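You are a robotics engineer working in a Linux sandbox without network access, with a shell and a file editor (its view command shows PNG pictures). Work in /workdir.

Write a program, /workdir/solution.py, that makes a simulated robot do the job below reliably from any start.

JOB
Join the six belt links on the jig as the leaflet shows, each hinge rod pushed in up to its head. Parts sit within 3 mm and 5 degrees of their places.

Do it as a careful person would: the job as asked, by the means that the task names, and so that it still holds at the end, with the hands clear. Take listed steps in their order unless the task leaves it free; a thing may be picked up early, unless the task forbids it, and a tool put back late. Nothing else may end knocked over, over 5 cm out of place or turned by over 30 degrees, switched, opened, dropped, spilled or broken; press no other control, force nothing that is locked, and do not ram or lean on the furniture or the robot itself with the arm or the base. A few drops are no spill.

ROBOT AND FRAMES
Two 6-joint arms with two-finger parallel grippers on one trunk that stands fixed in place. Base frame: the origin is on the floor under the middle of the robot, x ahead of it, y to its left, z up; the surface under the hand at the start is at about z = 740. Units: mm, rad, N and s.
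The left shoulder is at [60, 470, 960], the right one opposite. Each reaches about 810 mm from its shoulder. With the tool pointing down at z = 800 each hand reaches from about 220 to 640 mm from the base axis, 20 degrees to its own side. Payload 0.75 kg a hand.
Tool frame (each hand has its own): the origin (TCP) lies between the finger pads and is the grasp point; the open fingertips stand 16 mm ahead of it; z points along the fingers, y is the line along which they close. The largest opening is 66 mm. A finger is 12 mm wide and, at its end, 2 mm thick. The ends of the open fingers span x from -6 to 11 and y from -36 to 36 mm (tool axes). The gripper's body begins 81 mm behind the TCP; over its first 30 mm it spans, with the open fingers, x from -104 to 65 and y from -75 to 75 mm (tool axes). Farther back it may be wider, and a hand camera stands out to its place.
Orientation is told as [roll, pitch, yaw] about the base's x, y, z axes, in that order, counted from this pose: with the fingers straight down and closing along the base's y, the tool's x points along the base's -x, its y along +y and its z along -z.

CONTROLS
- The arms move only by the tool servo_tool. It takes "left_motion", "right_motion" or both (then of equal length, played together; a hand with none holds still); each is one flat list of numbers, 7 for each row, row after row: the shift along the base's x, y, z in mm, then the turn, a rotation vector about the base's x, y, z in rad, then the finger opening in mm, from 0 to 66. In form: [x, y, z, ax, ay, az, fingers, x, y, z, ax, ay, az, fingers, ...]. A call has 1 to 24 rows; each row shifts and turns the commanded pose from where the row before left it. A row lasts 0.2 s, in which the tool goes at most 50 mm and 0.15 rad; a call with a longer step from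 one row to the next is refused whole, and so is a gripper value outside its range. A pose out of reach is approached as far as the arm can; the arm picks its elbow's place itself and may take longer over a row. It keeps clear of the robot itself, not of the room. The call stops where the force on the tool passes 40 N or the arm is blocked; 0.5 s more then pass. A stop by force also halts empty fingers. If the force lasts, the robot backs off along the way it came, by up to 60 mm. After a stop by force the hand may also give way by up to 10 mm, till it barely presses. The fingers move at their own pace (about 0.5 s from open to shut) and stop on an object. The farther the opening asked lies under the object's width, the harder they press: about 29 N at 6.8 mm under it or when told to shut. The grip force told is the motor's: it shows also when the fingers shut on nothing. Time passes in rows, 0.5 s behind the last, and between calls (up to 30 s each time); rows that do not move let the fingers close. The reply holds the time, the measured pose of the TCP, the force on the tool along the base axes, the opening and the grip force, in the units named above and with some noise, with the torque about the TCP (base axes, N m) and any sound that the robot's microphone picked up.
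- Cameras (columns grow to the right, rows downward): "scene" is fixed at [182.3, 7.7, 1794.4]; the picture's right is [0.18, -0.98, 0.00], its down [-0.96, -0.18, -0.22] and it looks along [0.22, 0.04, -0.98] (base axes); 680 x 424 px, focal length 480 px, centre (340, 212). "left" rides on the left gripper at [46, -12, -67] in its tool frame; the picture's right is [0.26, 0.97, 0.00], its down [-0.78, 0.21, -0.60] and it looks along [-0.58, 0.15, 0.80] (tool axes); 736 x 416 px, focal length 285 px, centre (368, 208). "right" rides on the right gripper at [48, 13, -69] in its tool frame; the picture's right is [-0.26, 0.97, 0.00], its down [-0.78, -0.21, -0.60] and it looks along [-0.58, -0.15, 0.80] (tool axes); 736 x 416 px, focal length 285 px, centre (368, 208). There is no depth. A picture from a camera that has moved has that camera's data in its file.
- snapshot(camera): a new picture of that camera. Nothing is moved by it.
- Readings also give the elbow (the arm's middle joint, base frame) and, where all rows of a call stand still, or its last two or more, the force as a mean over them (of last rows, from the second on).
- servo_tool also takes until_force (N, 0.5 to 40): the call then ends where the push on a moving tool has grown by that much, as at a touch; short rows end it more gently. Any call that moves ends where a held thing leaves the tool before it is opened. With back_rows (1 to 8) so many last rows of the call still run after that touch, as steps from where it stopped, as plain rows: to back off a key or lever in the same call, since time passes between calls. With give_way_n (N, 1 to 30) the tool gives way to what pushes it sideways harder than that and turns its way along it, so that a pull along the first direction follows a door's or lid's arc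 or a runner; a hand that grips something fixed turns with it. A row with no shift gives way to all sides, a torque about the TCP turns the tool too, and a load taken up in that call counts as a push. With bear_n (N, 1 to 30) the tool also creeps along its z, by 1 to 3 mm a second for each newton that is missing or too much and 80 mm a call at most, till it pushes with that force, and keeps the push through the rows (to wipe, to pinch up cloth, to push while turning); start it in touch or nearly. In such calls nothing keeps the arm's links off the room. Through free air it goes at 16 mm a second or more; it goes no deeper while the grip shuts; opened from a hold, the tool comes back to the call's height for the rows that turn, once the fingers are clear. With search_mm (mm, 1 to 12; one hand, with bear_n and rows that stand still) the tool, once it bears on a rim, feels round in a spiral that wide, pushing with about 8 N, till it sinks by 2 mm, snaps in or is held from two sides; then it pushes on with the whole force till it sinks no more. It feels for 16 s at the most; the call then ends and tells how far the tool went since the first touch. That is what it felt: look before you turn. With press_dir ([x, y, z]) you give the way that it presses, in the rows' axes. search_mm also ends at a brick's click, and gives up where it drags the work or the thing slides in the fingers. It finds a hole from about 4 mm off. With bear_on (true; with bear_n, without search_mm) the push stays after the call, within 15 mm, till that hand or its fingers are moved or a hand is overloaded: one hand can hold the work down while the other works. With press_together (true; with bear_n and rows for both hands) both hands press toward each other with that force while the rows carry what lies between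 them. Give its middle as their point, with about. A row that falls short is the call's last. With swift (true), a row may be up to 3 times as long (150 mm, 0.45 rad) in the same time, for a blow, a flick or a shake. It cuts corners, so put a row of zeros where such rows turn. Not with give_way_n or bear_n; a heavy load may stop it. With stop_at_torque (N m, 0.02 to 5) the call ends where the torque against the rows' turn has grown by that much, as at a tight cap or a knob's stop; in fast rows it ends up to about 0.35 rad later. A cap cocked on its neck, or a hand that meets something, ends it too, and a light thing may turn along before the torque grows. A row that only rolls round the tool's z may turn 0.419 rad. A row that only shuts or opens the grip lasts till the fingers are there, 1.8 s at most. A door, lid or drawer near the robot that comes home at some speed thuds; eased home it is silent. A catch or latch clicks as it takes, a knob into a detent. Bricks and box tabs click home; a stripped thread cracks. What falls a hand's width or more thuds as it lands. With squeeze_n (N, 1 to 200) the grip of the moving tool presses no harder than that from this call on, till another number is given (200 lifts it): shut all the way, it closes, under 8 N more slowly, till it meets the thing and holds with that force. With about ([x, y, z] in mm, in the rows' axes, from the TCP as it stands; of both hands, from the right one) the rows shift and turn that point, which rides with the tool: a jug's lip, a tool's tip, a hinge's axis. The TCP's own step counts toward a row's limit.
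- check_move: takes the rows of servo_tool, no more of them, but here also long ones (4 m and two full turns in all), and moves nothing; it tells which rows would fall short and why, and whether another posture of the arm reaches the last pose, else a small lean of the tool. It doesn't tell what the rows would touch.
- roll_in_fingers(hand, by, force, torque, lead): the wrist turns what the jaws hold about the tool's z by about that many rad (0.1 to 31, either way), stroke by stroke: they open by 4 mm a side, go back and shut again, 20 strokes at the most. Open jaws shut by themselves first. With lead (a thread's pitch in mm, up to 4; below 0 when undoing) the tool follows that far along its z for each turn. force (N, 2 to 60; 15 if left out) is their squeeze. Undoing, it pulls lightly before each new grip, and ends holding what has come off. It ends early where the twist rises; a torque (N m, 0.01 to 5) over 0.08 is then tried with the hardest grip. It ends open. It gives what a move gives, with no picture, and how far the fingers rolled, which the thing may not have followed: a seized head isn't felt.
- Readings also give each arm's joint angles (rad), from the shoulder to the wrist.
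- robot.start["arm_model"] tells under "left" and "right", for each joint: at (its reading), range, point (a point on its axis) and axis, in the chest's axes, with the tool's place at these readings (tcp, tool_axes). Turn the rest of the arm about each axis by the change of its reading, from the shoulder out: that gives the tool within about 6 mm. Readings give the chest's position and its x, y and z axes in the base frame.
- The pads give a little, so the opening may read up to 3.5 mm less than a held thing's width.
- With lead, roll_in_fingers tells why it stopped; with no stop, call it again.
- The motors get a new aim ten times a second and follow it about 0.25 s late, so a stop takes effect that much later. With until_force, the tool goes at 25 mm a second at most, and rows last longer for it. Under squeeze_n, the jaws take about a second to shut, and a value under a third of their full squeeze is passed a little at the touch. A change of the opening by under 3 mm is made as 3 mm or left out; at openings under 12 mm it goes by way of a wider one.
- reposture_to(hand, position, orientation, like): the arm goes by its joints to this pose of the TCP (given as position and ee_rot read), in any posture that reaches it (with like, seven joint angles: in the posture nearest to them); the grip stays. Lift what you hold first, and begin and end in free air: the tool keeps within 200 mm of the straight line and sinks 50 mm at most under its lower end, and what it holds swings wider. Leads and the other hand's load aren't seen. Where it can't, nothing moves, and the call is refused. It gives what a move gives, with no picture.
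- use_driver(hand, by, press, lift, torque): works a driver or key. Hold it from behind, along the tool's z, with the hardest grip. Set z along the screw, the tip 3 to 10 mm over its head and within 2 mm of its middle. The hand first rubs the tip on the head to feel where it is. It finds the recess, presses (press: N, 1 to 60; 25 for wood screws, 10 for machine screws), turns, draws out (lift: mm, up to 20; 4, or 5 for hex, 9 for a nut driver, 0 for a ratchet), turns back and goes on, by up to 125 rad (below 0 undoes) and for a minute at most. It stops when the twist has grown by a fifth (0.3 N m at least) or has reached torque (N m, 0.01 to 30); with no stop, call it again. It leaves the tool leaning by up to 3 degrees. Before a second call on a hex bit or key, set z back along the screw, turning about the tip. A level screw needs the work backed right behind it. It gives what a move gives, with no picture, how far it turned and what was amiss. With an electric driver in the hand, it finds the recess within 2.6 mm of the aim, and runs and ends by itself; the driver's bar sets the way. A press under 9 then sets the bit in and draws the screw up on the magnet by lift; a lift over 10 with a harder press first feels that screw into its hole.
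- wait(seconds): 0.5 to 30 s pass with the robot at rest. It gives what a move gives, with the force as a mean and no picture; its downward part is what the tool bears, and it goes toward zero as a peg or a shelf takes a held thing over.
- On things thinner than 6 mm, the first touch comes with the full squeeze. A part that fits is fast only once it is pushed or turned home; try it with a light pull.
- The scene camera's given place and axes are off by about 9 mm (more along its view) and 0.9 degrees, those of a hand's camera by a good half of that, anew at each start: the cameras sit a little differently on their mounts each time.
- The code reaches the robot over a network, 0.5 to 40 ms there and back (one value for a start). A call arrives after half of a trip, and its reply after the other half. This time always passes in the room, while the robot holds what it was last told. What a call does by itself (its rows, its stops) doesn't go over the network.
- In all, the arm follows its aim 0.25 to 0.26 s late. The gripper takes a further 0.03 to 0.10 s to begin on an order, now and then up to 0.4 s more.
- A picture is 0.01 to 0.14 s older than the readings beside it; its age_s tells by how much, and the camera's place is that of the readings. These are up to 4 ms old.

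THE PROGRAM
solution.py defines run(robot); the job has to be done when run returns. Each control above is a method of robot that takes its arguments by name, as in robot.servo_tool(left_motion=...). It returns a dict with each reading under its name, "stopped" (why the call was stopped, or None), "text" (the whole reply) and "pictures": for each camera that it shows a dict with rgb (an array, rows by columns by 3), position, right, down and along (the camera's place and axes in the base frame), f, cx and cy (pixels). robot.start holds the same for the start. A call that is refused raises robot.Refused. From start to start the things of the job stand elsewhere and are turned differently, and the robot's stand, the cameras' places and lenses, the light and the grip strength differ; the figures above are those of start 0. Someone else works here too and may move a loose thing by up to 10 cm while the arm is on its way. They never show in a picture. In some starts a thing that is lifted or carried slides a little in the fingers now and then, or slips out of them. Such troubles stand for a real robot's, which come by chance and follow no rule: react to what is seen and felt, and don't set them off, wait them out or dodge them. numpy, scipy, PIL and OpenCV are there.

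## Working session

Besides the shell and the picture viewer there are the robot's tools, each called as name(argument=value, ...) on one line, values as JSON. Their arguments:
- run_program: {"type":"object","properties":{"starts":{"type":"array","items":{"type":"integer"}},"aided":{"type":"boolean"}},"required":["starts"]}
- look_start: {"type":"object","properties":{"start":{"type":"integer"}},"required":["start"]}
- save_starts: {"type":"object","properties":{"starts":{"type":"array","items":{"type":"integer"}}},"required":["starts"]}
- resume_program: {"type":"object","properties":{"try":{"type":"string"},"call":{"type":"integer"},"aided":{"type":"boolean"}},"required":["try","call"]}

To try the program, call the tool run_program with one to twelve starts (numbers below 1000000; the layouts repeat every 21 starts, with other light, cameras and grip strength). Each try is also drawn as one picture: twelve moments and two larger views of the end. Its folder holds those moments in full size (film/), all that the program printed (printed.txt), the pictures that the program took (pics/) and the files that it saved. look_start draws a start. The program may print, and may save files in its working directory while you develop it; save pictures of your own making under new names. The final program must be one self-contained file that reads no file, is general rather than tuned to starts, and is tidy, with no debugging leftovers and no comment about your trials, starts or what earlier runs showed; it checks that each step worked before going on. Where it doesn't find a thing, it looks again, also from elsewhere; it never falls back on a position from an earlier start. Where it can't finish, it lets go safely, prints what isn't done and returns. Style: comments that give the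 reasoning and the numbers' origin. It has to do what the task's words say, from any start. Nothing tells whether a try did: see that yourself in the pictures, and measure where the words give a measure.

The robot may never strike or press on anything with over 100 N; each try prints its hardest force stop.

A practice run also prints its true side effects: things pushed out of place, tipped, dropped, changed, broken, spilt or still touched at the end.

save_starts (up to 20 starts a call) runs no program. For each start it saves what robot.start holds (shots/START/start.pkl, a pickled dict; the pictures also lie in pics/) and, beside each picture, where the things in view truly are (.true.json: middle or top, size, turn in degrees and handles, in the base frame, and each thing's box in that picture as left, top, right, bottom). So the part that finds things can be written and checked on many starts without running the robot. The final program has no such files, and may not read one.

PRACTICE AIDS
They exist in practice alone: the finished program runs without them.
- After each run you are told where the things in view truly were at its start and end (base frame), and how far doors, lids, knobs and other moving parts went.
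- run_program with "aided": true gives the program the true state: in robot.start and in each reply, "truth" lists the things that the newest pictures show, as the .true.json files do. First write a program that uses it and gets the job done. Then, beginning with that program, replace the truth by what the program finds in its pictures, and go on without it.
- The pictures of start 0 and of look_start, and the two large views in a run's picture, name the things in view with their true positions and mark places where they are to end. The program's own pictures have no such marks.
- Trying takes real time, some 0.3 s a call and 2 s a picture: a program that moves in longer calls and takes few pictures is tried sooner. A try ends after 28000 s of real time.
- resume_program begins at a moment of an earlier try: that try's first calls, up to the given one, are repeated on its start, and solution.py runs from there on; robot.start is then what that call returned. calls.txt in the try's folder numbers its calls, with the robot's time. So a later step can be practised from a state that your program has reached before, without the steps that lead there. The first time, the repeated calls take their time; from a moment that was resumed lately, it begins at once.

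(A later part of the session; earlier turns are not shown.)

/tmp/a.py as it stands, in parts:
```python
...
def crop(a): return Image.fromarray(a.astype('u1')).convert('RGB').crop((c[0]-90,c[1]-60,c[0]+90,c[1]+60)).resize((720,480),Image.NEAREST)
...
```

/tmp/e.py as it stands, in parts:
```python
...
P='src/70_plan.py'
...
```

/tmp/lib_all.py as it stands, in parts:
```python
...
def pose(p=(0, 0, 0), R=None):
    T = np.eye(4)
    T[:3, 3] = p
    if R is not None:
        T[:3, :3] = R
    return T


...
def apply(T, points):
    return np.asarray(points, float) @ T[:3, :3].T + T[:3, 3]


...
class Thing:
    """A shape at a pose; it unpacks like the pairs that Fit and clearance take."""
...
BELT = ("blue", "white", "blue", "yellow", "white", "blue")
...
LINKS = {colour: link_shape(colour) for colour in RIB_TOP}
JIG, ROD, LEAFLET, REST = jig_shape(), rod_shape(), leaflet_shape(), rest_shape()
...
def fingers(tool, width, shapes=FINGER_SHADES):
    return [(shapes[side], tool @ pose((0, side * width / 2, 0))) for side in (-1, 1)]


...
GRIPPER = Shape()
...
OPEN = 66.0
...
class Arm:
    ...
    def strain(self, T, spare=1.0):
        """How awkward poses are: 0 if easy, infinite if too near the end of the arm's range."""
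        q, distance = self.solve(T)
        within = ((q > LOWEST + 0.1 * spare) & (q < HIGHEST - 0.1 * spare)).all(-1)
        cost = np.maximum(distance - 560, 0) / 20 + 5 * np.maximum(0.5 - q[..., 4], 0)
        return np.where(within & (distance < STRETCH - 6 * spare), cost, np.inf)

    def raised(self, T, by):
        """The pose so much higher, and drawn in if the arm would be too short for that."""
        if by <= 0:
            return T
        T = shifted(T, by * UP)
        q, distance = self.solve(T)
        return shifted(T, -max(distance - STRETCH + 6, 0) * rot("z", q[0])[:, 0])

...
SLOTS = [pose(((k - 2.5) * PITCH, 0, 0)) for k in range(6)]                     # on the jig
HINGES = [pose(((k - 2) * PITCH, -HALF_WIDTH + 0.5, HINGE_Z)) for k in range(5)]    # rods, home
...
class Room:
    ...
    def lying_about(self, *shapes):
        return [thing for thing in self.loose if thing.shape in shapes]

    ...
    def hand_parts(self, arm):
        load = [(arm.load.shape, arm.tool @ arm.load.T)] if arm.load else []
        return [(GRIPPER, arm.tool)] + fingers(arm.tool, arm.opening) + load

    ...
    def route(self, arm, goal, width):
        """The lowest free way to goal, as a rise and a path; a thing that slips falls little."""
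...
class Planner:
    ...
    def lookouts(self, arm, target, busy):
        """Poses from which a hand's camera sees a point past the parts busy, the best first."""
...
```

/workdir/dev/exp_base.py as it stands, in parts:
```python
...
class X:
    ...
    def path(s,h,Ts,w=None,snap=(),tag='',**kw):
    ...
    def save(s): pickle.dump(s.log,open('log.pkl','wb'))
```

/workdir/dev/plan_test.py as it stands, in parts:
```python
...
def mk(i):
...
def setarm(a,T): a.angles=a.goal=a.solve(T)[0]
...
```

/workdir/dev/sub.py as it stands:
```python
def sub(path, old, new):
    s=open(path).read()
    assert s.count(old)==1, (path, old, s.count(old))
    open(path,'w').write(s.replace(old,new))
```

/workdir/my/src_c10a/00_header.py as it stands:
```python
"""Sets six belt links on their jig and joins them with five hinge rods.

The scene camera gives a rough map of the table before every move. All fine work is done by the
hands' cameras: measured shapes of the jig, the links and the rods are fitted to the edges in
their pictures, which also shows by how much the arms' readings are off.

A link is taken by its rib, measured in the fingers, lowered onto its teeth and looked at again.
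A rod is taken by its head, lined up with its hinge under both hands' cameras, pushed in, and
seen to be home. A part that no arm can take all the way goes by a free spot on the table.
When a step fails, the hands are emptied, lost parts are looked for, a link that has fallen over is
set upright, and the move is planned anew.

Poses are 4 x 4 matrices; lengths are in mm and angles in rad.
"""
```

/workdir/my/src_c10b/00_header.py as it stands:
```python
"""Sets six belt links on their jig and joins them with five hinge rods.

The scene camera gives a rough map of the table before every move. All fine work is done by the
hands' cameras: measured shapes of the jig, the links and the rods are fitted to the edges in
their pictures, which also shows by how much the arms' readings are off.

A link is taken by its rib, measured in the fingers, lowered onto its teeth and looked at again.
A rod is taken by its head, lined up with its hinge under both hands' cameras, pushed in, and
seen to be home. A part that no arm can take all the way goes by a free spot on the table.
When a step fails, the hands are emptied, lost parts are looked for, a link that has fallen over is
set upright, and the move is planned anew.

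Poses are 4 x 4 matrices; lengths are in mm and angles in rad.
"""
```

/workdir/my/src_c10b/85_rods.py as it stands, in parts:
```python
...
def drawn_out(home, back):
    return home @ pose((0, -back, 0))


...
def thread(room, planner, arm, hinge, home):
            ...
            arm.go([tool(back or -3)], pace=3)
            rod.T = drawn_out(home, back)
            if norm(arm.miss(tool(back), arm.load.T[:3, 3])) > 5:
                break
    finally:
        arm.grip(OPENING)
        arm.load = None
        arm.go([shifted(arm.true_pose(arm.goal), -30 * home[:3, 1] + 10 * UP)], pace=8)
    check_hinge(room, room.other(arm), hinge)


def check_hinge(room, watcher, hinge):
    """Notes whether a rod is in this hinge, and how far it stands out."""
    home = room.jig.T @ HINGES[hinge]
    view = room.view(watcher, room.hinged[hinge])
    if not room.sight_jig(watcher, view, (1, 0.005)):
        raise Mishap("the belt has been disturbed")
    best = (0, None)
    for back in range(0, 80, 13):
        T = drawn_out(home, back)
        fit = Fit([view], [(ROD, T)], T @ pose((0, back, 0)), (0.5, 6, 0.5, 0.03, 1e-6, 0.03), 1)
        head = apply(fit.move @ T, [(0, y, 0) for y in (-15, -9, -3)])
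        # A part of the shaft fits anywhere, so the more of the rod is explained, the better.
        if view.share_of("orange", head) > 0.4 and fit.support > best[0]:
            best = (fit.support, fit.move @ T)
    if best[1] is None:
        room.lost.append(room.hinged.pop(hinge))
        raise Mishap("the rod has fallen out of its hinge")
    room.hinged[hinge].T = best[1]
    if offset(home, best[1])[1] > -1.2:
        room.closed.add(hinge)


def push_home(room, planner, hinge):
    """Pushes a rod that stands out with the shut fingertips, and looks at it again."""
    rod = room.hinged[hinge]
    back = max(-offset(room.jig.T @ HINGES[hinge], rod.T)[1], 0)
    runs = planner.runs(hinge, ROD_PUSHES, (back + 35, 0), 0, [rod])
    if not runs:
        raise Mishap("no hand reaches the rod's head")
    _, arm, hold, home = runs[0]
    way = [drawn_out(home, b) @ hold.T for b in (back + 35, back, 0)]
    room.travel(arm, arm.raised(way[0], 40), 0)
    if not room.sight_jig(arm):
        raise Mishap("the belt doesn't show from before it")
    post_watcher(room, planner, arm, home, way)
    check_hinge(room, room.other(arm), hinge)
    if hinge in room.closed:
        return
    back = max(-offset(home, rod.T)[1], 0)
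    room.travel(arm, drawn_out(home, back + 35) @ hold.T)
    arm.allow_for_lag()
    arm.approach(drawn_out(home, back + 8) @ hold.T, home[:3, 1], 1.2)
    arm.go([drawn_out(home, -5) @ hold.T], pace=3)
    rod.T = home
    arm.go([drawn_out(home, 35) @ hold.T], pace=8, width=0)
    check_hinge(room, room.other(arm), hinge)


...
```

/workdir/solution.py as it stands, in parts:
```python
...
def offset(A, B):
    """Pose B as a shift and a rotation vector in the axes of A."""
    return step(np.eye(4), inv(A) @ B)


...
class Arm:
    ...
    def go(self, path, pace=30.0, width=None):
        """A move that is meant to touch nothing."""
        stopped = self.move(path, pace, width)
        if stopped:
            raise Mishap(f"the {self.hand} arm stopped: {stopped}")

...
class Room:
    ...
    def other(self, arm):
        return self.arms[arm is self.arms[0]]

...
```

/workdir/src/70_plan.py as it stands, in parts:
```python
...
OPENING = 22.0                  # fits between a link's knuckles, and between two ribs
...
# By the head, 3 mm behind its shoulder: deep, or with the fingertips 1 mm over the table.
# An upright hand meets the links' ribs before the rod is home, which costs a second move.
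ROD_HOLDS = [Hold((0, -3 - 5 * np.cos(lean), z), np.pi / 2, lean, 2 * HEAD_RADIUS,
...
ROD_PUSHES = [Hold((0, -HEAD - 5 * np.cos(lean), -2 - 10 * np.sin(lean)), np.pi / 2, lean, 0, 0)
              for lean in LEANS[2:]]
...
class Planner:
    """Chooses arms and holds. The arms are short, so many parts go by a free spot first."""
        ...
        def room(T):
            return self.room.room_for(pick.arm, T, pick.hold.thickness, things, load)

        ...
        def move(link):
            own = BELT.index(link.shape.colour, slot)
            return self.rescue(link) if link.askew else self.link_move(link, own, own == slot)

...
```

```bash
cd /workdir && cp -r src my/src_c11a && cp solution.py my/solution_040.py && python - <<'E'
import sys
sys.path.insert(0,'dev')
from sub import sub
p='src/85_rods.py'
sub(p,'''    """Notes whether a rod is in this hinge, and how far it stands out."""''',
      '''    """Makes sure that a rod is in this hinge; returns how far it stands out."""''')
sub(p,'''    if offset(home, best[1])[1] > -1.2:
        room.closed.add(hinge)
''','''    return max(-offset(home, best[1])[1], 0)
''')
sub(p,'''    """Pushes a rod that stands out with the shut fingertips, and looks at it again."""
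''','''    """Presses a rod home with the shut fingertips, and looks at it again.

    Every rod gets this push, since its head can hide a gap of 2 mm from the camera.
    """
''')
sub(p,'''    check_hinge(room, room.other(arm), hinge)
    if hinge in room.closed:
        return
    back = max(-offset(home, rod.T)[1], 0)
''','''    back = check_hinge(room, room.other(arm), hinge)
''')
sub(p,'''    arm.go([drawn_out(home, -5) @ hold.T], pace=3)
    rod.T = home
    arm.go([drawn_out(home, 35) @ hold.T], pace=8, width=0)
    check_hinge(room, room.other(arm), hinge)
''','''    arm.go([drawn_out(home, -5) @ hold.T], pace=3)      # 5 mm too far is a push of under 10 N
    rod.T = home
    arm.go([drawn_out(home, 35) @ hold.T], pace=8, width=0)
    # The picture gives the gap to about 1 mm, which keeps this within the task's 3 mm.
    if check_hinge(room, room.other(arm), hinge) < 1.2:
        room.closed.add(hinge)
''')
sub('src/70_plan.py',"# An upright hand meets the links' ribs before the rod is home, which costs a second move.",
    "# An upright hand meets the links' ribs while the rod still stands far out.")
sub('src/00_header.py','''A rod is taken by its head, lined up with its hinge under both hands' cameras, pushed in, and
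seen to be home. A part that no arm can take all the way goes by a free spot on the table.
When a step fails, the hands are emptied, lost parts are looked for, a link that has fallen over is
set upright, and the move is planned anew.
''','''A rod is taken by its head, lined up with its hinge under both hands' cameras, threaded, pressed
with the fingertips, and seen to be home. A part that no arm can take all the way goes by a free
spot on the table. When a step fails, the hands are emptied, lost parts are looked for, a link that
has fallen over is set upright, and the move is planned anew.
''')
E
dev/build.sh final; awk 'length>100' solution.py; sed -n '/^def check_hinge/,/^def move_a_rod/p' solution.py; cat dev/plan_test.py | head -40; grep -h -A3 "approach" runs/030_start45/log.txt | grep -B1 -A1 "approach" | tail -5
```

```text
built
def check_hinge(room, watcher, hinge):
    """Makes sure that a rod is in this hinge; returns how far it stands out."""
    home = room.jig.T @ HINGES[hinge]
    view = room.view(watcher, room.hinged[hinge])
    if not room.sight_jig(watcher, view, (1, 0.005)):
        raise Mishap("the belt has been disturbed")
    best = (0, None)
    for back in range(0, 80, 13):
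        T = drawn_out(home, back)
        fit = Fit([view], [(ROD, T)], T @ pose((0, back, 0)), (0.5, 6, 0.5, 0.03, 1e-6, 0.03), 1)
        head = apply(fit.move @ T, [(0, y, 0) for y in (-15, -9, -3)])
        # A part of the shaft fits anywhere, so the more of the rod is explained, the better.
        if view.share_of("orange", head) > 0.4 and fit.support > best[0]:
            best = (fit.support, fit.move @ T)
    if best[1] is None:
        room.lost.append(room.hinged.pop(hinge))
        raise Mishap("the rod has fallen out of its hinge")
    room.hinged[hinge].T = best[1]
    return max(-offset(home, best[1])[1], 0)


def push_home(room, planner, hinge):
    """Presses a rod home with the shut fingertips, and looks at it again.

    Every rod gets this push, since its head can hide a gap of 2 mm from the camera.
    """
    rod = room.hinged[hinge]
    back = max(-offset(room.jig.T @ HINGES[hinge], rod.T)[1], 0)
    runs = planner.runs(hinge, ROD_PUSHES, (back + 35, 0), 0, [rod])
    if not runs:
        raise Mishap("no hand reaches the rod's head")
    _, arm, hold, home = runs[0]
    way = [drawn_out(home, b) @ hold.T for b in (back + 35, back, 0)]
    room.travel(arm, arm.raised(way[0], 40), 0)
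    if not room.sight_jig(arm):
        raise Mishap("the belt doesn't show from before it")
    post_watcher(room, planner, arm, home, way)
    back = check_hinge(room, room.other(arm), hinge)
    room.travel(arm, drawn_out(home, back + 35) @ hold.T)
    arm.allow_for_lag()
    arm.approach(drawn_out(home, back + 8) @ hold.T, home[:3, 1], 1.2)
    arm.go([drawn_out(home, -5) @ hold.T], pace=3)      # 5 mm too far is a push of under 10 N
    rod.T = home
    arm.go([drawn_out(home, 35) @ hold.T], pace=8, width=0)
    # The picture gives the gap to about 1 mm, which keeps this within the task's 3 mm.
    if check_hinge(room, room.other(arm), hinge) < 1.2:
        room.closed.add(hinge)


def move_a_rod(room, planner):
import sys,os; sys.path.insert(0,'dev')
from dbg import *
S=pickle.load(open('my/layouts.pkl','rb'))
class Fake: start=survey(0)[0]
def mk(i):
    s=S[i]; room=Room(Fake)
    for a in room.arms: a.shift=np.r_[-s['shift'],0]
    room.jig=Thing(JIG,s['jig']); room.leaflet=[Thing(LEAFLET,s['leaflet'])]; room.rest=[Thing(REST,s['rest'])]; room.table=s['table']
    room.loose=[Thing(LINKS[c],T) for c in s['links'] for T in s['links'][c]]+[Thing(ROD,T) for T in s['rods']]
    room.jig.T=room.jig.T.copy(); room.jig.T[2,3]=JIG_Z
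    seed=int(os.environ.get('SEED',0))
    if seed:
        rng=np.random.default_rng(seed*100+i)
        for l in room.lying_about(*LINKS.values()): l.T=l.T@twist(np.r_[rng.normal(size=2)*2.5,0,0,0,rng.normal()*.04])
        if seed>=10:
            l=room.lying_about(*LINKS.values())[rng.integers(6)]
            for _ in range(200):
                a=rng.uniform(0,6.283); T=shifted(l.T,rng.uniform(50,100)*np.r_[np.cos(a),np.sin(a),0])@pose(R=rot('z',rng.normal()*.3))
                if clearance(apply(T,l.shape.skin),room.things(l))>5 and room.inland(T[:3,3])>50 and clearance(np.array([T[:3,3]+(0,0,40)]),[room.jig])>10: l.T=T; break
        for a in room.arms: a.shift=a.shift+rng.normal(size=3)*(4,4,2); a.offsets=rng.normal(size=6)*(.012,.012,.012,.035,.035,.035)
    for a in room.arms:
        a.angles=a.goal=a.solve(pose(a.shoulder+a.shift+(100,a.side*270,40),leaning(a.side*1.2,0)))[0]
    return room
def desc(p):
    lean=np.degrees(np.arccos(-p.tool[2,2]))
    return f'{p.thing.shape.colour[0]}{p.arm.hand[0].upper()}{p.cost:.1f} l{lean:.0f} '+('K' if p.hold.thickness>12 else 'T' if p.hold in TILTING_HOLDS else 'o' if p.hold.square else 'Y')+f'{apply(p.hold.T,FINGER_TIP)[1]:.0f}'+(f' w{p.width:.0f}' if p.width!=22 else '')+(f' sl{norm(p.slide):.0f}' if p.slide.any() else '')+(' ax' if p.way[2]>-.999 else '')
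def setarm(a,T): a.angles=a.goal=a.solve(T)[0]
if __name__=='__main__':
  for i in map(int,sys.argv[1:]) if sys.argv[1:] else range(20):
    room=mk(i); P=Planner(room); t0=time.time(); out=f'{i}:'
    for n in range(14):
        if len(room.belt)==6: break
        p,place=P.next_link_move()
        if p is None: out+=' STUCK '+str([(l.shape.colour[0],*l.T[:2,3].round().tolist(),round(np.degrees(heading(l.T)))) for l in room.lying_about(*LINKS.values())]); break
        out+=' | '+desc(p); a=p.arm; q0=a.angles
        if room.route(a,shifted(p.tool,-HOVER*p.way),66) is None: out+=' NOWAY1'
        room.loose.remove(p.thing); setarm(a,shifted(p.tool,p.slide+20*UP)); a.load=Thing(p.thing.shape,inv(p.hold.T))
        T=room.jig.T@SLOTS[len(room.belt)] if place is None else place
        r=room.route(a,shifted(T@p.hold.T,40*UP),5)
        out+=' NOWAY2' if r is None else f' h{max(apply(x@a.load.T,(0,0,0))[2] for x in r[1])-TABLE:.0f}'
[790|1687]     fit301 fitted sc 0.62 n 357 mv [ 0.  -0.1 -0.2][ 0. -0.  0.]
--
--
[829|1772]     approach right ok=True n=2 miss [ 0.2  0.5 -0.5] turn [ 0.3  0.  -0.1] lag [  7.8  19.8 -50.9  45.4  40.3 -39.5] F [-3.6 -3.8  1. ]
[833|1776]     fit325 fitted sc 0.73 n 922 mv [ 0.2  0.1 -0.1][-0.  -0.1 -0.1]
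```

```bash
cd /workdir && sed -i 's/# 5 mm too far is a push of under 10 N/# 5 mm too far is a push of some 8 N/' src/85_rods.py && dev/build.sh final && cat > dev/push_test.py <<'E'
import sys; sys.path.insert(0,'dev')
from plan_test import *
for i in range(len(S)):
    room=mk(i); P=Planner(room); t0=time.time(); out=f'{i} {room.jig.T[:2,3].round()}:'
    rods=room.lying_about(ROD); room.loose=list(rods); room.belt=[Thing(LINKS[c],room.jig.T@S_) for c,S_ in zip(BELT,SLOTS)]
    for a in room.arms: a.mount=pose((47,-12*a.side,-68))
    q=[a.angles for a in room.arms]
    for k in range(5):
        room.hinged[k]=rod=Thing(ROD,room.jig.T@HINGES[k])
        runs=P.runs(k,ROD_PUSHES,(35,0),0,[rod])
        if not runs: out+=' NOPUSH'; continue
        c,a,hold,home=runs[0]; w=room.other(a)
        way=[drawn_out(home,b)@hold.T for b in (35,0,0)]; up=a.raised(way[0],40)
        out+=f' | {a.hand[0]}{c:.1f}/{len(runs)}'+('' if room.route(a,up,66) else ' NOWAY1')
        setarm(a,up); a.opening=a.width=0
        busy=[(GRIPPER,T) for T in way]+fingers(way[0],OPENING)+room.hand_parts(a)
        L=[T for T in P.lookouts(w,apply(home,(0,-25,0)),busy)[:4] if room.route(w,T,OPEN)]
        out+=f' L{len(L)}'
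        if L: setarm(w,L[0])
        out+='' if room.route(a,way[0],0) else ' NOWAY2'
        out+='' if np.isfinite(a.strain(drawn_out(home,-5)@hold.T,spare=0.2)) else ' SHORT'
        for b,qq in zip(room.arms,q): b.angles=b.goal=qq; b.opening=b.width=66
    print(out,f'{time.time()-t0:.0f}s',flush=True)
E
(SEED=0 python dev/push_test.py > my/p0.txt 2>&1 & SEED=3 python dev/push_test.py > my/p3.txt 2>&1; wait); cat my/p0.txt; echo; grep -c . my/p3.txt; grep "NO\|SHORT\|L0\|L1" my/p3.txt
```

```text
built
0 [496.  49.]: | l0.0/17 L4 | l0.0/24 L4 | l0.0/27 L4 | l0.0/28 L4 | r0.0/28 L4 3s
1 [448. -26.]: | l0.0/27 L4 | l0.0/27 L4 | r0.0/28 L4 | r0.0/25 L4 | r0.0/23 L4 3s
2 [451.  -3.]: | l0.0/30 L4 | l0.0/28 L4 | l0.0/30 L4 | l0.0/28 L4 | r0.0/27 L4 4s
3 [520. -40.]: | l0.0/22 L4 | l0.0/27 L4 | r0.0/27 L4 | r0.0/19 L4 | r0.0/15 L4 3s
4 [452.  29.]: | l0.0/23 L4 | l0.0/27 L4 | l0.0/28 L4 | l0.0/32 L4 | l0.0/28 L4 4s
5 [580.  80.]: | l0.0/11 L4 | l0.0/12 L4 | l0.0/21 L4 | l0.4/24 L4 | r0.0/22 L4 3s
6 [471.  86.]: | l0.1/9 L4 | l0.0/15 L4 | l0.0/20 L4 | l0.0/26 L4 | l0.0/27 L4 3s
7 [543. -80.]: | l0.0/28 L4 | r0.0/27 L4 | r0.0/19 L4 | r0.0/15 L4 | r0.0/13 L4 3s
8 [480.  -3.]: | l0.0/21 L4 | l0.0/26 L4 | l0.0/27 L4 | r0.0/28 L4 | r0.0/24 L4 3s
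9 [455. 158.]: | l0.4/9 L4 | l0.1/9 L4 | l0.0/15 L4 | l0.0/19 L4 | l0.0/27 L4 3s
10 [585.  46.]: | l0.0/11 L4 | l0.0/13 L4 | l0.0/18 L4 | l0.4/24 L4 | r0.0/21 L4 3s
11 [390.  49.]: | l0.0/22 L4 | l0.0/27 L4 | l0.0/28 L4 | l0.0/30 L4 | l0.0/27 L4 4s
12 [464.  83.]: | l0.0/18 L4 | l0.0/22 L4 | l0.0/27 L4 | l0.0/28 L4 | r0.0/28 L4 3s
13 [474. -51.]: | l0.0/27 L4 | l0.0/27 L4 | r0.0/28 L4 | r0.0/23 L4 | r0.0/22 L4 3s
14 [473.  87.]: | l0.0/19 L4 | l0.0/22 L4 | l0.0/27 L4 | l0.0/28 L4 | r0.0/28 L4 3s
15 [525.  30.]: | l0.0/19 L4 | l0.0/22 L4 | l0.0/28 L4 | r0.0/26 L4 | r0.0/19 L4 3s
16 [512. -48.]: | l0.0/22 L4 | l0.0/27 L4 | r0.0/27 L4 | r0.0/18 L4 | r0.0/14 L4 3s
17 [475. 113.]: | l0.1/10 L4 | l0.0/17 L4 | l0.0/23 L4 | l0.0/27 L4 | l0.0/28 L4 3s
18 [548.   3.]: | l0.0/20 L4 | l0.0/22 L4 | l0.0/28 L4 | r0.0/26 L4 | r0.0/19 L4 3s
19 [462.  16.]: | l0.0/19 L4 | l0.0/26 L4 | l0.0/28 L4 | r0.0/27 L4 | r0.0/24 L4 3s

20
```

run_program(starts=[77,78,79,80,81,82,83,84,85,86,87,88], aided=false)

```text
start 77: the program ran to its end; ended at 2749 s after 1099 calls; force stops 0; side effects: none; picture: runs/042_start77/film.png
truly, at the start (base frame, mm): blue belt link middle [299.0, 583.0, 754.0], turned 125.0 degrees; white flight link middle [311.0, 368.0, 765.0], turned 93.0 degrees; blue belt link middle [419.0, 507.0, 754.0], turned 69.0 degrees; yellow marker link middle [531.0, 305.0, 754.0], turned 160.0 degrees; white flight link middle [373.0, 132.0, 765.0], turned 2.0 degrees; blue belt link middle [677.0, 542.0, 754.0], turned -142.0 degrees; hinge rod middle [492.0, -147.0, 769.0], turned -101.0 degrees; hinge rod middle [484.0, -187.0, 769.0], turned -101.0 degrees; hinge rod middle [476.0, -226.0, 769.0], turned -101.0 degrees; hinge rod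 middle [469.0, -265.0, 769.0], turned -101.0 degrees; hinge rod middle [461.0, -305.0, 769.0], turned -101.0 degrees; notched rod rest middle [486.0, -228.0, 755.0], turned -101.0 degrees
truly, at the end (base frame, mm): blue belt link middle [480.0, -65.0, 799.0], turned 90.0 degrees; white flight link middle [480.0, -15.0, 810.0], turned -89.0 degrees; blue belt link middle [480.0, 185.0, 799.0], turned -89.0 degrees; yellow marker link middle [480.0, 35.0, 799.0], turned -89.0 degrees; white flight link middle [480.0, 135.0, 810.0], turned -89.0 degrees; blue belt link middle [480.0, 85.0, 799.0], turned -89.0 degrees; hinge rod middle [472.0, 10.0, 791.0], turned -89.0 degrees; hinge rod middle [472.0, -40.0, 791.0], turned -89.0 degrees; hinge rod middle [472.0, 110.0, 791.0], turned -89.0 degrees; hinge rod middle [472.0, 60.0, 791.0], turned -89.0 degrees
truly, parts that move: spares box lid flap turns from 90 (shut) to 0 (open) degrees: 0 at the start, 0 to 0 on the way, 0 at the end
Trying again: the fingers have missed the part
Trying again: the fingers have missed the part
Trying again: the part isn't where it was
Done: the six links are joined, and each rod was seen to be in up to its head.

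start 78: the program ran to its end; ended at 1744 s after 797 calls; force stops 0; side effects: none; picture: runs/042_start78/film.png
truly, at the start (base frame, mm): blue belt link middle [380.0, 240.0, 754.0], turned 114.0 degrees; white flight link middle [393.0, 102.0, 765.0], turned -27.0 degrees; blue belt link middle [581.0, 347.0, 754.0], turned 113.0 degrees; yellow marker link middle [352.0, 445.0, 754.0], turned 0.0 degrees; white flight link middle [332.0, 342.0, 765.0], turned -96.0 degrees; blue belt link middle [545.0, 520.0, 754.0], turned -137.0 degrees; hinge rod middle [468.0, -175.0, 769.0], turned -84.0 degrees; hinge rod middle [473.0, -214.0, 769.0], turned -84.0 degrees; hinge rod middle [477.0, -254.0, 769.0], turned -84.0 degrees; hinge rod middle [482.0, -294.0, 769.0], turned -84.0 degrees; hinge rod middle [486.0, -334.0, 769.0], turned -84.0 degrees; notched rod rest middle [486.0, -253.0, 755.0], turned -84.0 degrees
truly, at the end (base frame, mm): blue belt link middle [530.0, 135.0, 799.0], turned 90.0 degrees; white flight link middle [530.0, 85.0, 810.0], turned -89.0 degrees; blue belt link middle [530.0, 35.0, 799.0], turned 90.0 degrees; yellow marker link middle [530.0, -15.0, 799.0], turned 90.0 degrees; white flight link middle [530.0, -65.0, 810.0], turned 91.0 degrees; blue belt link middle [530.0, -115.0, 799.0], turned -89.0 degrees; hinge rod middle [522.0, -40.0, 791.0], turned -89.0 degrees; hinge rod middle [522.0, -90.0, 791.0], turned -89.0 degrees; hinge rod middle [522.0, 60.0, 791.0], turned -89.0 degrees; hinge rod middle [521.0, 110.0, 791.0], turned -90.0 degrees; hinge rod middle [522.0, 10.0, 791.0], turned -90.0 degrees
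Done: the six links are joined, and each rod was seen to be in up to its head.

start 79: the program ran to its end; ended at 1951 s after 905 calls; force stops 0; side effects: none; picture: runs/042_start79/film.png
truly, at the start (base frame, mm): blue belt link middle [449.0, 34.0, 754.0], turned 2.0 degrees; white flight link middle [613.0, 51.0, 765.0], turned 140.0 degrees; blue belt link middle [628.0, 176.0, 754.0], turned -30.0 degrees; yellow marker link middle [336.0, 397.0, 754.0], turned -166.0 degrees; white flight link middle [389.0, -76.0, 765.0], turned 166.0 degrees; blue belt link middle [646.0, 288.0, 754.0], turned -94.0 degrees; hinge rod middle [330.0, -174.0, 769.0], turned -95.0 degrees; hinge rod middle [326.0, -214.0, 769.0], turned -95.0 degrees; hinge rod middle [323.0, -254.0, 769.0], turned -95.0 degrees; hinge rod middle [319.0, -294.0, 769.0], turned -95.0 degrees; hinge rod middle [315.0, -334.0, 769.0], turned -95.0 degrees; notched rod rest middle [332.0, -255.0, 755.0], turned -95.0 degrees
truly, at the end (base frame, mm): blue belt link middle [530.0, 85.0, 799.0], turned 90.0 degrees; white flight link middle [530.0, -115.0, 810.0], turned 91.0 degrees; blue belt link middle [530.0, -165.0, 799.0], turned -90.0 degrees; yellow marker link middle [530.0, -65.0, 799.0], turned 91.0 degrees; white flight link middle [530.0, 35.0, 810.0], turned -89.0 degrees; blue belt link middle [530.0, -15.0, 799.0], turned -89.0 degrees; hinge rod middle [522.0, 10.0, 791.0], turned -89.0 degrees; hinge rod middle [522.0, 60.0, 791.0], turned -90.0 degrees; hinge rod middle [522.0, -40.0, 791.0], turned -90.0 degrees; hinge rod middle [522.0, -90.0, 791.0], turned -89.0 degrees; hinge rod middle [522.0, -140.0, 791.0], turned -89.0 degrees
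Done: the six links are joined, and each rod was seen to be in up to its head.

start 80: the program ran to its end; ended at 1813 s after 837 calls; force stops 0; side effects: none; picture: runs/042_start80/film.png
truly, at the start (base frame, mm): blue belt link middle [363.0, 266.0, 754.0], turned 37.0 degrees; white flight link middle [478.0, 466.0, 765.0], turned -43.0 degrees; blue belt link middle [580.0, 323.0, 754.0], turned 94.0 degrees; yellow marker link middle [443.0, 601.0, 754.0], turned 90.0 degrees; white flight link middle [570.0, 211.0, 765.0], turned -175.0 degrees; blue belt link middle [601.0, 514.0, 754.0], turned -77.0 degrees; hinge rod middle [470.0, -156.0, 769.0], turned -86.0 degrees; hinge rod middle [473.0, -196.0, 769.0], turned -86.0 degrees; hinge rod middle [475.0, -236.0, 769.0], turned -86.0 degrees; hinge rod middle [478.0, -276.0, 769.0], turned -86.0 degrees; hinge rod middle [481.0, -316.0, 769.0], turned -86.0 degrees; notched rod rest middle [485.0, -235.0, 755.0], turned -86.0 degrees
truly, at the end (base frame, mm): blue belt link middle [480.0, 135.0, 799.0], turned -89.0 degrees; white flight link middle [480.0, 35.0, 810.0], turned -89.0 degrees; blue belt link middle [480.0, 235.0, 799.0], turned 91.0 degrees; yellow marker link middle [480.0, 85.0, 799.0], turned -90.0 degrees; white flight link middle [480.0, 185.0, 810.0], turned -89.0 degrees; blue belt link middle [480.0, -15.0, 799.0], turned -90.0 degrees; hinge rod middle [472.0, 210.0, 791.0], turned -89.0 degrees; hinge rod middle [472.0, 160.0, 791.0], turned -89.0 degrees; hinge rod middle [472.0, 110.0, 791.0], turned -89.0 degrees; hinge rod middle [471.0, 60.0, 791.0], turned -90.0 degrees; hinge rod middle [472.0, 10.0, 791.0], turned -89.0 degrees
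truly, parts that move: spares box lid flap turns from 90 (shut) to 0 (open) degrees: 0 at the start, 0 to 0 on the way, 0 at the end
Trying again: the left arm stopped: stopped in row 4 (left hand): the held thing left the tool; the commanded pose is now the measured one
Trying again: the left arm stopped: stopped in row 4 (left hand): the held thing left the tool; the commanded pose is now the measured one
Done: the six links are joined, and each rod was seen to be in up to its head.

start 81: the program ran to its end; ended at 1891 s after 871 calls; force stops 0; side effects: none; picture: runs/042_start81/film.png
truly, at the start (base frame, mm): blue belt link middle [448.0, -28.0, 754.0], turned 43.0 degrees; white flight link middle [571.0, 304.0, 765.0], turned 173.0 degrees; blue belt link middle [349.0, 147.0, 754.0], turned 23.0 degrees; yellow marker link middle [378.0, 453.0, 754.0], turned 166.0 degrees; white flight link middle [633.0, 162.0, 765.0], turned 80.0 degrees; blue belt link middle [732.0, 363.0, 754.0], turned 92.0 degrees; hinge rod middle [584.0, -187.0, 769.0], turned -94.0 degrees; hinge rod middle [582.0, -227.0, 769.0], turned -94.0 degrees; hinge rod middle [579.0, -267.0, 769.0], turned -94.0 degrees; hinge rod middle [577.0, -307.0, 769.0], turned -94.0 degrees; hinge rod middle [574.0, -347.0, 769.0], turned -94.0 degrees; notched rod rest middle [589.0, -268.0, 755.0], turned -94.0 degrees; leaflet middle [815.0, 63.0, 873.0], turned -88.0 degrees
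truly, at the end (base frame, mm): blue belt link middle [530.0, 35.0, 799.0], turned 90.0 degrees; white flight link middle [530.0, -65.0, 810.0], turned 91.0 degrees; blue belt link middle [530.0, 135.0, 799.0], turned -89.0 degrees; yellow marker link middle [530.0, -15.0, 799.0], turned 90.0 degrees; white flight link middle [530.0, 85.0, 810.0], turned 90.0 degrees; blue belt link middle [530.0, -115.0, 799.0], turned 90.0 degrees; hinge rod middle [522.0, -90.0, 791.0], turned -89.0 degrees; hinge rod middle [522.0, 110.0, 791.0], turned -90.0 degrees; hinge rod middle [522.0, 60.0, 791.0], turned -90.0 degrees; hinge rod middle [522.0, 10.0, 791.0], turned -90.0 degrees; hinge rod middle [522.0, -40.0, 791.0], turned -90.0 degrees
Trying again: the left arm stopped: stopped in row 6 (left hand): the held thing left the tool; the commanded pose is now the measured one
Done: the six links are joined, and each rod was seen to be in up to its head.

start 82: the program ran to its end; ended at 1692 s after 780 calls; force stops 0; side effects: none; picture: runs/042_start82/film.png
truly, at the start (base frame, mm): blue belt link middle [370.0, 213.0, 754.0], turned -175.0 degrees; white flight link middle [434.0, 356.0, 765.0], turned 112.0 degrees; blue belt link middle [333.0, 25.0, 754.0], turned -8.0 degrees; yellow marker link middle [330.0, 523.0, 754.0], turned -119.0 degrees; white flight link middle [617.0, 268.0, 765.0], turned 175.0 degrees; blue belt link middle [646.0, 367.0, 754.0], turned 99.0 degrees; hinge rod middle [402.0, -306.0, 769.0], turned -53.0 degrees; hinge rod middle [427.0, -338.0, 769.0], turned -53.0 degrees; hinge rod middle [451.0, -370.0, 769.0], turned -53.0 degrees; hinge rod middle [475.0, -402.0, 769.0], turned -53.0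 degrees; hinge rod middle [499.0, -433.0, 769.0], turned -53.0 degrees; notched rod rest middle [458.0, -364.0, 755.0], turned -53.0 degrees
truly, at the end (base frame, mm): blue belt link middle [480.0, 135.0, 799.0], turned 91.0 degrees; white flight link middle [480.0, 85.0, 810.0], turned -89.0 degrees; blue belt link middle [480.0, 35.0, 799.0], turned 90.0 degrees; yellow marker link middle [480.0, -15.0, 799.0], turned 91.0 degrees; white flight link middle [480.0, -65.0, 810.0], turned -89.0 degrees; blue belt link middle [480.0, -115.0, 799.0], turned -90.0 degrees; hinge rod middle [472.0, -90.0, 791.0], turned -90.0 degrees; hinge rod middle [472.0, -40.0, 791.0], turned -89.0 degrees; hinge rod middle [472.0, 60.0, 791.0], turned -89.0 degrees; hinge rod middle [472.0, 110.0, 791.0], turned -89.0 degrees; hinge rod middle [472.0, 10.0, 791.0], turned -90.0 degrees
Done: the six links are joined, and each rod was seen to be in up to its head.

start 83: the program ran to its end; ended at 1845 s after 850 calls; force stops 0; side effects: none; picture: runs/042_start83/film.png
truly, at the start (base frame, mm): blue belt link middle [337.0, 311.0, 754.0], turned 89.0 degrees; white flight link middle [417.0, 96.0, 765.0], turned 74.0 degrees; blue belt link middle [514.0, 396.0, 754.0], turned -158.0 degrees; yellow marker link middle [361.0, 474.0, 754.0], turned -20.0 degrees; white flight link middle [442.0, 210.0, 765.0], turned -154.0 degrees; blue belt link middle [715.0, 217.0, 754.0], turned 86.0 degrees; hinge rod middle [398.0, -235.0, 769.0], turned -110.0 degrees; hinge rod middle [385.0, -273.0, 769.0], turned -110.0 degrees; hinge rod middle [371.0, -311.0, 769.0], turned -110.0 degrees; hinge rod middle [357.0, -348.0, 769.0], turned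 -110.0 degrees; hinge rod middle [343.0, -386.0, 769.0], turned -110.0 degrees; notched rod rest middle [380.0, -314.0, 755.0], turned -110.0 degrees
truly, at the end (base frame, mm): blue belt link middle [530.0, 35.0, 799.0], turned -89.0 degrees; white flight link middle [530.0, 85.0, 810.0], turned 91.0 degrees; blue belt link middle [530.0, 135.0, 799.0], turned 91.0 degrees; yellow marker link middle [530.0, -15.0, 799.0], turned -89.0 degrees; white flight link middle [530.0, -65.0, 810.0], turned -89.0 degrees; blue belt link middle [530.0, -115.0, 799.0], turned 90.0 degrees; hinge rod middle [522.0, 10.0, 791.0], turned -89.0 degrees; hinge rod middle [522.0, 60.0, 791.0], turned -89.0 degrees; hinge rod middle [522.0, -90.0, 791.0], turned -90.0 degrees; hinge rod middle [522.0, -40.0, 791.0], turned -89.0 degrees
Trying again: the part isn't where it was
Done: the six links are joined, and each rod was seen to be in up to its head.

start 84: the program ran to its end; ended at 1734 s after 806 calls; force stops 0; side effects: none; picture: runs/042_start84/film.png
truly, at the start (base frame, mm): blue belt link middle [590.0, 338.0, 754.0], turned -174.0 degrees; white flight link middle [424.0, 423.0, 765.0], turned 11.0 degrees; blue belt link middle [384.0, 58.0, 754.0], turned -138.0 degrees; yellow marker link middle [331.0, 224.0, 754.0], turned -14.0 degrees; white flight link middle [559.0, 129.0, 765.0], turned -48.0 degrees; blue belt link middle [486.0, 294.0, 754.0], turned -145.0 degrees; hinge rod middle [415.0, -193.0, 769.0], turned -103.0 degrees; hinge rod middle [406.0, -232.0, 769.0], turned -103.0 degrees; hinge rod middle [396.0, -271.0, 769.0], turned -103.0 degrees; hinge rod middle [387.0, -310.0, 769.0], turned -103.0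 degrees; hinge rod middle [378.0, -349.0, 769.0], turned -103.0 degrees; notched rod rest middle [406.0, -273.0, 755.0], turned -103.0 degrees
truly, at the end (base frame, mm): blue belt link middle [480.0, -65.0, 799.0], turned 90.0 degrees; white flight link middle [480.0, -15.0, 810.0], turned -89.0 degrees; blue belt link middle [480.0, 85.0, 799.0], turned -89.0 degrees; yellow marker link middle [480.0, 35.0, 799.0], turned -89.0 degrees; white flight link middle [480.0, 135.0, 810.0], turned -89.0 degrees; blue belt link middle [480.0, 185.0, 799.0], turned 91.0 degrees; hinge rod middle [472.0, -40.0, 791.0], turned -90.0 degrees; hinge rod middle [472.0, 10.0, 791.0], turned -89.0 degrees; hinge rod middle [472.0, 60.0, 791.0], turned -89.0 degrees; hinge rod middle [472.0, 160.0, 791.0], turned -89.0 degrees; hinge rod middle [472.0, 110.0, 791.0], turned -89.0 degrees
Done: the six links are joined, and each rod was seen to be in up to its head.

start 85: the program ran to its end; ended at 2041 s after 926 calls; force stops 0; side effects: none; picture: runs/042_start85/film.png
truly, at the start (base frame, mm): blue belt link middle [520.0, 430.0, 754.0], turned 131.0 degrees; white flight link middle [559.0, 37.0, 765.0], turned -114.0 degrees; blue belt link middle [559.0, -64.0, 754.0], turned -94.0 degrees; yellow marker link middle [334.0, 396.0, 754.0], turned 43.0 degrees; white flight link middle [397.0, -15.0, 765.0], turned 159.0 degrees; blue belt link middle [523.0, 211.0, 754.0], turned -78.0 degrees; hinge rod middle [425.0, -277.0, 769.0], turned -122.0 degrees; hinge rod middle [404.0, -311.0, 769.0], turned -122.0 degrees; hinge rod middle [383.0, -346.0, 769.0], turned -122.0 degrees; hinge rod middle [362.0, -380.0, 769.0], turned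 -122.0 degrees; hinge rod middle [341.0, -414.0, 769.0], turned -122.0 degrees; notched rod rest middle [391.0, -351.0, 755.0], turned -122.0 degrees; leaflet middle [769.0, 92.0, 873.0], turned -92.0 degrees
truly, at the end (base frame, mm): blue belt link middle [480.0, -165.0, 799.0], turned -90.0 degrees; white flight link middle [480.0, -115.0, 810.0], turned 91.0 degrees; blue belt link middle [480.0, 85.0, 799.0], turned -89.0 degrees; yellow marker link middle [480.0, -65.0, 799.0], turned -89.0 degrees; white flight link middle [480.0, 35.0, 810.0], turned -89.0 degrees; blue belt link middle [480.0, -15.0, 799.0], turned -89.0 degrees; hinge rod middle [472.0, 60.0, 791.0], turned -89.0 degrees; hinge rod middle [472.0, 10.0, 791.0], turned -89.0 degrees; hinge rod middle [472.0, -40.0, 791.0], turned -89.0 degrees; hinge rod middle [472.0, -90.0, 791.0], turned -89.0 degrees; hinge rod middle [472.0, -140.0, 791.0], turned -89.0 degrees
Trying again: the part isn't where it was
Done: the six links are joined, and each rod was seen to be in up to its head.

start 86: the program ran to its end; ended at 1675 s after 763 calls; force stops 0; side effects: none; picture: runs/042_start86/film.png
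truly, at the start (base frame, mm): blue belt link middle [359.0, -63.0, 754.0], turned -32.0 degrees; white flight link middle [396.0, 333.0, 765.0], turned 174.0 degrees; blue belt link middle [518.0, 17.0, 754.0], turned -83.0 degrees; yellow marker link middle [359.0, 206.0, 754.0], turned -14.0 degrees; white flight link middle [542.0, 264.0, 765.0], turned 148.0 degrees; blue belt link middle [522.0, 379.0, 754.0], turned 71.0 degrees; hinge rod middle [455.0, -224.0, 769.0], turned -118.0 degrees; hinge rod middle [436.0, -259.0, 769.0], turned -118.0 degrees; hinge rod middle [417.0, -294.0, 769.0], turned -118.0 degrees; hinge rod middle [399.0, -330.0, 769.0], turned -118.0 degrees; hinge rod middle [380.0, -365.0, 769.0], turned -118.0 degrees; notched rod rest middle [426.0, -299.0, 755.0], turned -118.0 degrees; leaflet middle [715.0, 70.0, 873.0], turned -93.0 degrees
truly, at the end (base frame, mm): blue belt link middle [430.0, -115.0, 799.0], turned -89.0 degrees; white flight link middle [430.0, -65.0, 810.0], turned 91.0 degrees; blue belt link middle [430.0, 135.0, 799.0], turned -89.0 degrees; yellow marker link middle [430.0, -15.0, 799.0], turned 91.0 degrees; white flight link middle [430.0, 85.0, 810.0], turned 91.0 degrees; blue belt link middle [430.0, 35.0, 799.0], turned 91.0 degrees; hinge rod middle [422.0, 110.0, 791.0], turned -89.0 degrees; hinge rod middle [422.0, 60.0, 791.0], turned -89.0 degrees; hinge rod middle [422.0, 10.0, 791.0], turned -89.0 degrees; hinge rod middle [422.0, -90.0, 791.0], turned -89.0 degrees; hinge rod middle [422.0, -40.0, 791.0], turned -89.0 degrees
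Done: the six links are joined, and each rod was seen to be in up to its head.

start 87: the program ran to its end; ended at 1874 s after 866 calls; force stops 0; side effects: none; picture: runs/042_start87/film.png
truly, at the start (base frame, mm): blue belt link middle [614.0, 142.0, 754.0], turned -156.0 degrees; white flight link middle [374.0, 187.0, 765.0], turned 94.0 degrees; blue belt link middle [351.0, 50.0, 754.0], turned -133.0 degrees; yellow marker link middle [338.0, 289.0, 754.0], turned 93.0 degrees; white flight link middle [524.0, 330.0, 765.0], turned -167.0 degrees; blue belt link middle [632.0, 263.0, 754.0], turned -174.0 degrees; hinge rod middle [402.0, -270.0, 769.0], turned -69.0 degrees; hinge rod middle [416.0, -308.0, 769.0], turned -69.0 degrees; hinge rod middle [430.0, -345.0, 769.0], turned -69.0 degrees; hinge rod middle [444.0, -383.0, 769.0], turned -69.0 degrees; hinge rod middle [458.0, -420.0, 769.0], turned -69.0 degrees; notched rod rest middle [439.0, -342.0, 755.0], turned -69.0 degrees
truly, at the end (base frame, mm): blue belt link middle [530.0, 85.0, 799.0], turned -90.0 degrees; white flight link middle [530.0, 35.0, 810.0], turned 91.0 degrees; blue belt link middle [530.0, -15.0, 799.0], turned 91.0 degrees; yellow marker link middle [530.0, -65.0, 799.0], turned 90.0 degrees; white flight link middle [530.0, -115.0, 810.0], turned -89.0 degrees; blue belt link middle [530.0, -165.0, 799.0], turned -89.0 degrees; hinge rod middle [521.0, 60.0, 791.0], turned -90.0 degrees; hinge rod middle [521.0, 10.0, 791.0], turned -89.0 degrees; hinge rod middle [522.0, -40.0, 791.0], turned -89.0 degrees; hinge rod middle [522.0, -90.0, 791.0], turned -90.0 degrees; hinge rod middle [522.0, -140.0, 791.0], turned -89.0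 degrees
Trying again: the left arm stopped: stopped in row 15 (left hand): the held thing left the tool; the commanded pose is now the measured one
Done: the six links are joined, and each rod was seen to be in up to its head.

start 88: the program ran to its end; ended at 1689 s after 765 calls; force stops 0; side effects: none; picture: runs/042_start88/film.png
truly, at the start (base frame, mm): blue belt link middle [288.0, 126.0, 754.0], turned 173.0 degrees; white flight link middle [397.0, 556.0, 765.0], turned -107.0 degrees; blue belt link middle [449.0, 346.0, 754.0], turned -43.0 degrees; yellow marker link middle [280.0, 392.0, 754.0], turned -34.0 degrees; white flight link middle [534.0, 150.0, 765.0], turned 161.0 degrees; blue belt link middle [590.0, 341.0, 754.0], turned -107.0 degrees; hinge rod middle [318.0, -109.0, 769.0], turned -56.0 degrees; hinge rod middle [341.0, -142.0, 769.0], turned -56.0 degrees; hinge rod middle [364.0, -175.0, 769.0], turned -56.0 degrees; hinge rod middle [386.0, -208.0, 769.0], turned -56.0 degrees; hinge rod middle [409.0, -241.0, 769.0], turned -56.0 degrees; notched rod rest middle [372.0, -170.0, 755.0], turned -56.0 degrees; leaflet middle [701.0, 36.0, 873.0], turned -89.0 degrees
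truly, at the end (base frame, mm): blue belt link middle [430.0, 185.0, 799.0], turned 90.0 degrees; white flight link middle [430.0, -15.0, 810.0], turned 91.0 degrees; blue belt link middle [430.0, 85.0, 799.0], turned -89.0 degrees; yellow marker link middle [430.0, 35.0, 799.0], turned -89.0 degrees; white flight link middle [430.0, 135.0, 810.0], turned -89.0 degrees; blue belt link middle [430.0, -65.0, 799.0], turned 91.0 degrees; hinge rod middle [422.0, -40.0, 791.0], turned -89.0 degrees; hinge rod middle [422.0, 60.0, 791.0], turned -89.0 degrees; hinge rod middle [422.0, 10.0, 791.0], turned -89.0 degrees; hinge rod middle [422.0, 110.0, 791.0], turned -89.0 degrees; hinge rod middle [421.0, 160.0, 791.0], turned -89.0 degrees
Done: the six links are joined, and each rod was seen to be in up to its head.
```

```bash
cd /workdir && (python dev/gaps.py 042 77 480 60 6 | grep -v " no " > my/g72.txt &  python dev/gaps.py 042 83 530 10 6 | grep -v " no " > my/g71.txt; wait); cat my/g72.txt; echo; cat my/g71.txt; python - <<'E'
import glob, json, numpy as np
from PIL import Image,ImageDraw
W=Image.new('RGB',(736*2,416*2))
for k,(s,j) in enumerate(((77,(480,60,790)),(83,(530,10,790)))):
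    ps=sorted(glob.glob(f'runs/042_start{s}/pics/*.png'),key=lambda p:int(p.split('/')[-1].split('_')[0]))
    idx=[i for i,p in enumerate(ps) if 'scene' in p]
    p=ps[idx[-1]]; im=Image.open(p).convert('RGB'); c=json.load(open(p.replace('.png','.json')))
    d=np.array(j)-np.array(c['position'])
    u=c['cx']+c['f']*d@c['right']/(d@c['along']); v=c['cy']+c['f']*d@c['down']/(d@c['along'])
    W.paste(im.crop((int(u-110),int(v-62),int(u+110),int(v+62))).resize((736,416),Image.LANCZOS),(0,416*k))
    im=Image.open(ps[-1]).convert('RGB').rotate(180); ImageDraw.Draw(im).text((3,3),f'{s} {ps[-1][-14:]}',fill='magenta'); W.paste(im,(736,416*k))
W.save('my/a.png')
E
ls runs/042_start77/pics/*.png | xargs -n1 basename | sort -n | sed 's/.png//; s/_left/l/; s/_right/r/; s/_scene/S/' | tr '\n' ' '
```

```text
/1100_left.png 0.75 1152        -               -          0.5(0.90,200)   0.4(0.87,228)        -       
/1111_left.png 0.76 1150        -               -          0.6(0.85,199)   0.3(0.88,228)  -1.7(0.90,263)
1131_right.png 0.5 1882        -          0.3(0.81,222)   0.4(0.81,197)   0.1(0.78,182)        -       
/1136_left.png 0.73 1521        -               -          0.4(0.83,201)   0.3(0.87,232)  -1.3(0.83,270)
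/1138_left.png 0.73 1521        -               -          0.4(0.85,201)   0.4(0.87,232)  -1.3(0.81,270)
/1145_left.png 0.73 1519        -               -          0.4(0.80,200)   0.4(0.89,232)   0.6(0.85,269)

s/862_left.png 0.69 1529        -          0.5(0.81,176)   0.5(0.79,199)   0.3(0.83,231)        -       
s/873_left.png 0.69 1527        -          0.6(0.82,175)   0.5(0.78,199)   0.2(0.83,231)   0.5(0.84,268)
/886_right.png 0.4 1785        -          0.6(0.79,206)   0.5(0.75,179)   0.2(0.73,163)        -       
s/891_left.png 0.69 1530        -          0.5(0.78,175)   0.4(0.86,198)   0.2(0.85,230)   0.5(0.80,268)
s/893_left.png 0.69 1527        -          0.6(0.83,175)   0.5(0.82,198)   0.3(0.81,230)   0.7(0.81,268)
s/900_left.png 0.68 1518        -          0.6(0.83,174)   0.4(0.82,197)   0.3(0.84,229)   0.7(0.80,267)
000l 000r 000S 003l 008r 015S 021S 025S 033l 037l 041l 047S 053S 064r 067r 071r 076S 081S 090r 099l 102l 112l 118l 123l 126l 136l 141S 145S 155l 158l 166l 170l 177l 181l 187l 192S 196S 205l 210l 218l 224l 228l 231l 240l 244S 248S 257l 260l 268l 273l 278l 283l 293l 298S 302S 310l 315l 322l 327l 332l 337l 348l 352S 356S 363l 366l 373l 378l 387S 391S 400r 404r 422S 426S 434l 442r 445r 454l 458l 467l 470l 479S 483S 490r 493r 496r 506r 509r 518r 522r 527r 531r 539r 543S 547S 556r 560r 573S 577S 585r 588r 596r 600r 610r 615l 617r 619l 622r 624l 630r 632l 635r 637l 647l 656S 660S 668l 673r 675r 683r 691S 695S 704r 708r 717r 723l 725r 727l 732r 734l 740r 742l 746r 748l 751r 753l 763l 771S 775S 783l 788r 790r 798r 805S 809S 818r 821r 834r 840l 842r 844l 848r 850l 855r 857l 860r 862l 873l 881S 885S 893l 898r 900r 907r 915S 919S 928r 931r 943r 949l 951r 953l 957r 959l 962r 964l 974l 983S 987S 995r 1000l 1002l 1009l 1017S 1021S 1030r 1037S 1041S 1049r 1052r 1061r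 1064r 1072r 1078l 1080r 1082l 1087r 1089l 1093r 1095l 1098r 1100l 1111l 1119S 1123S 1131r 1136l 1138l 1145l 
```

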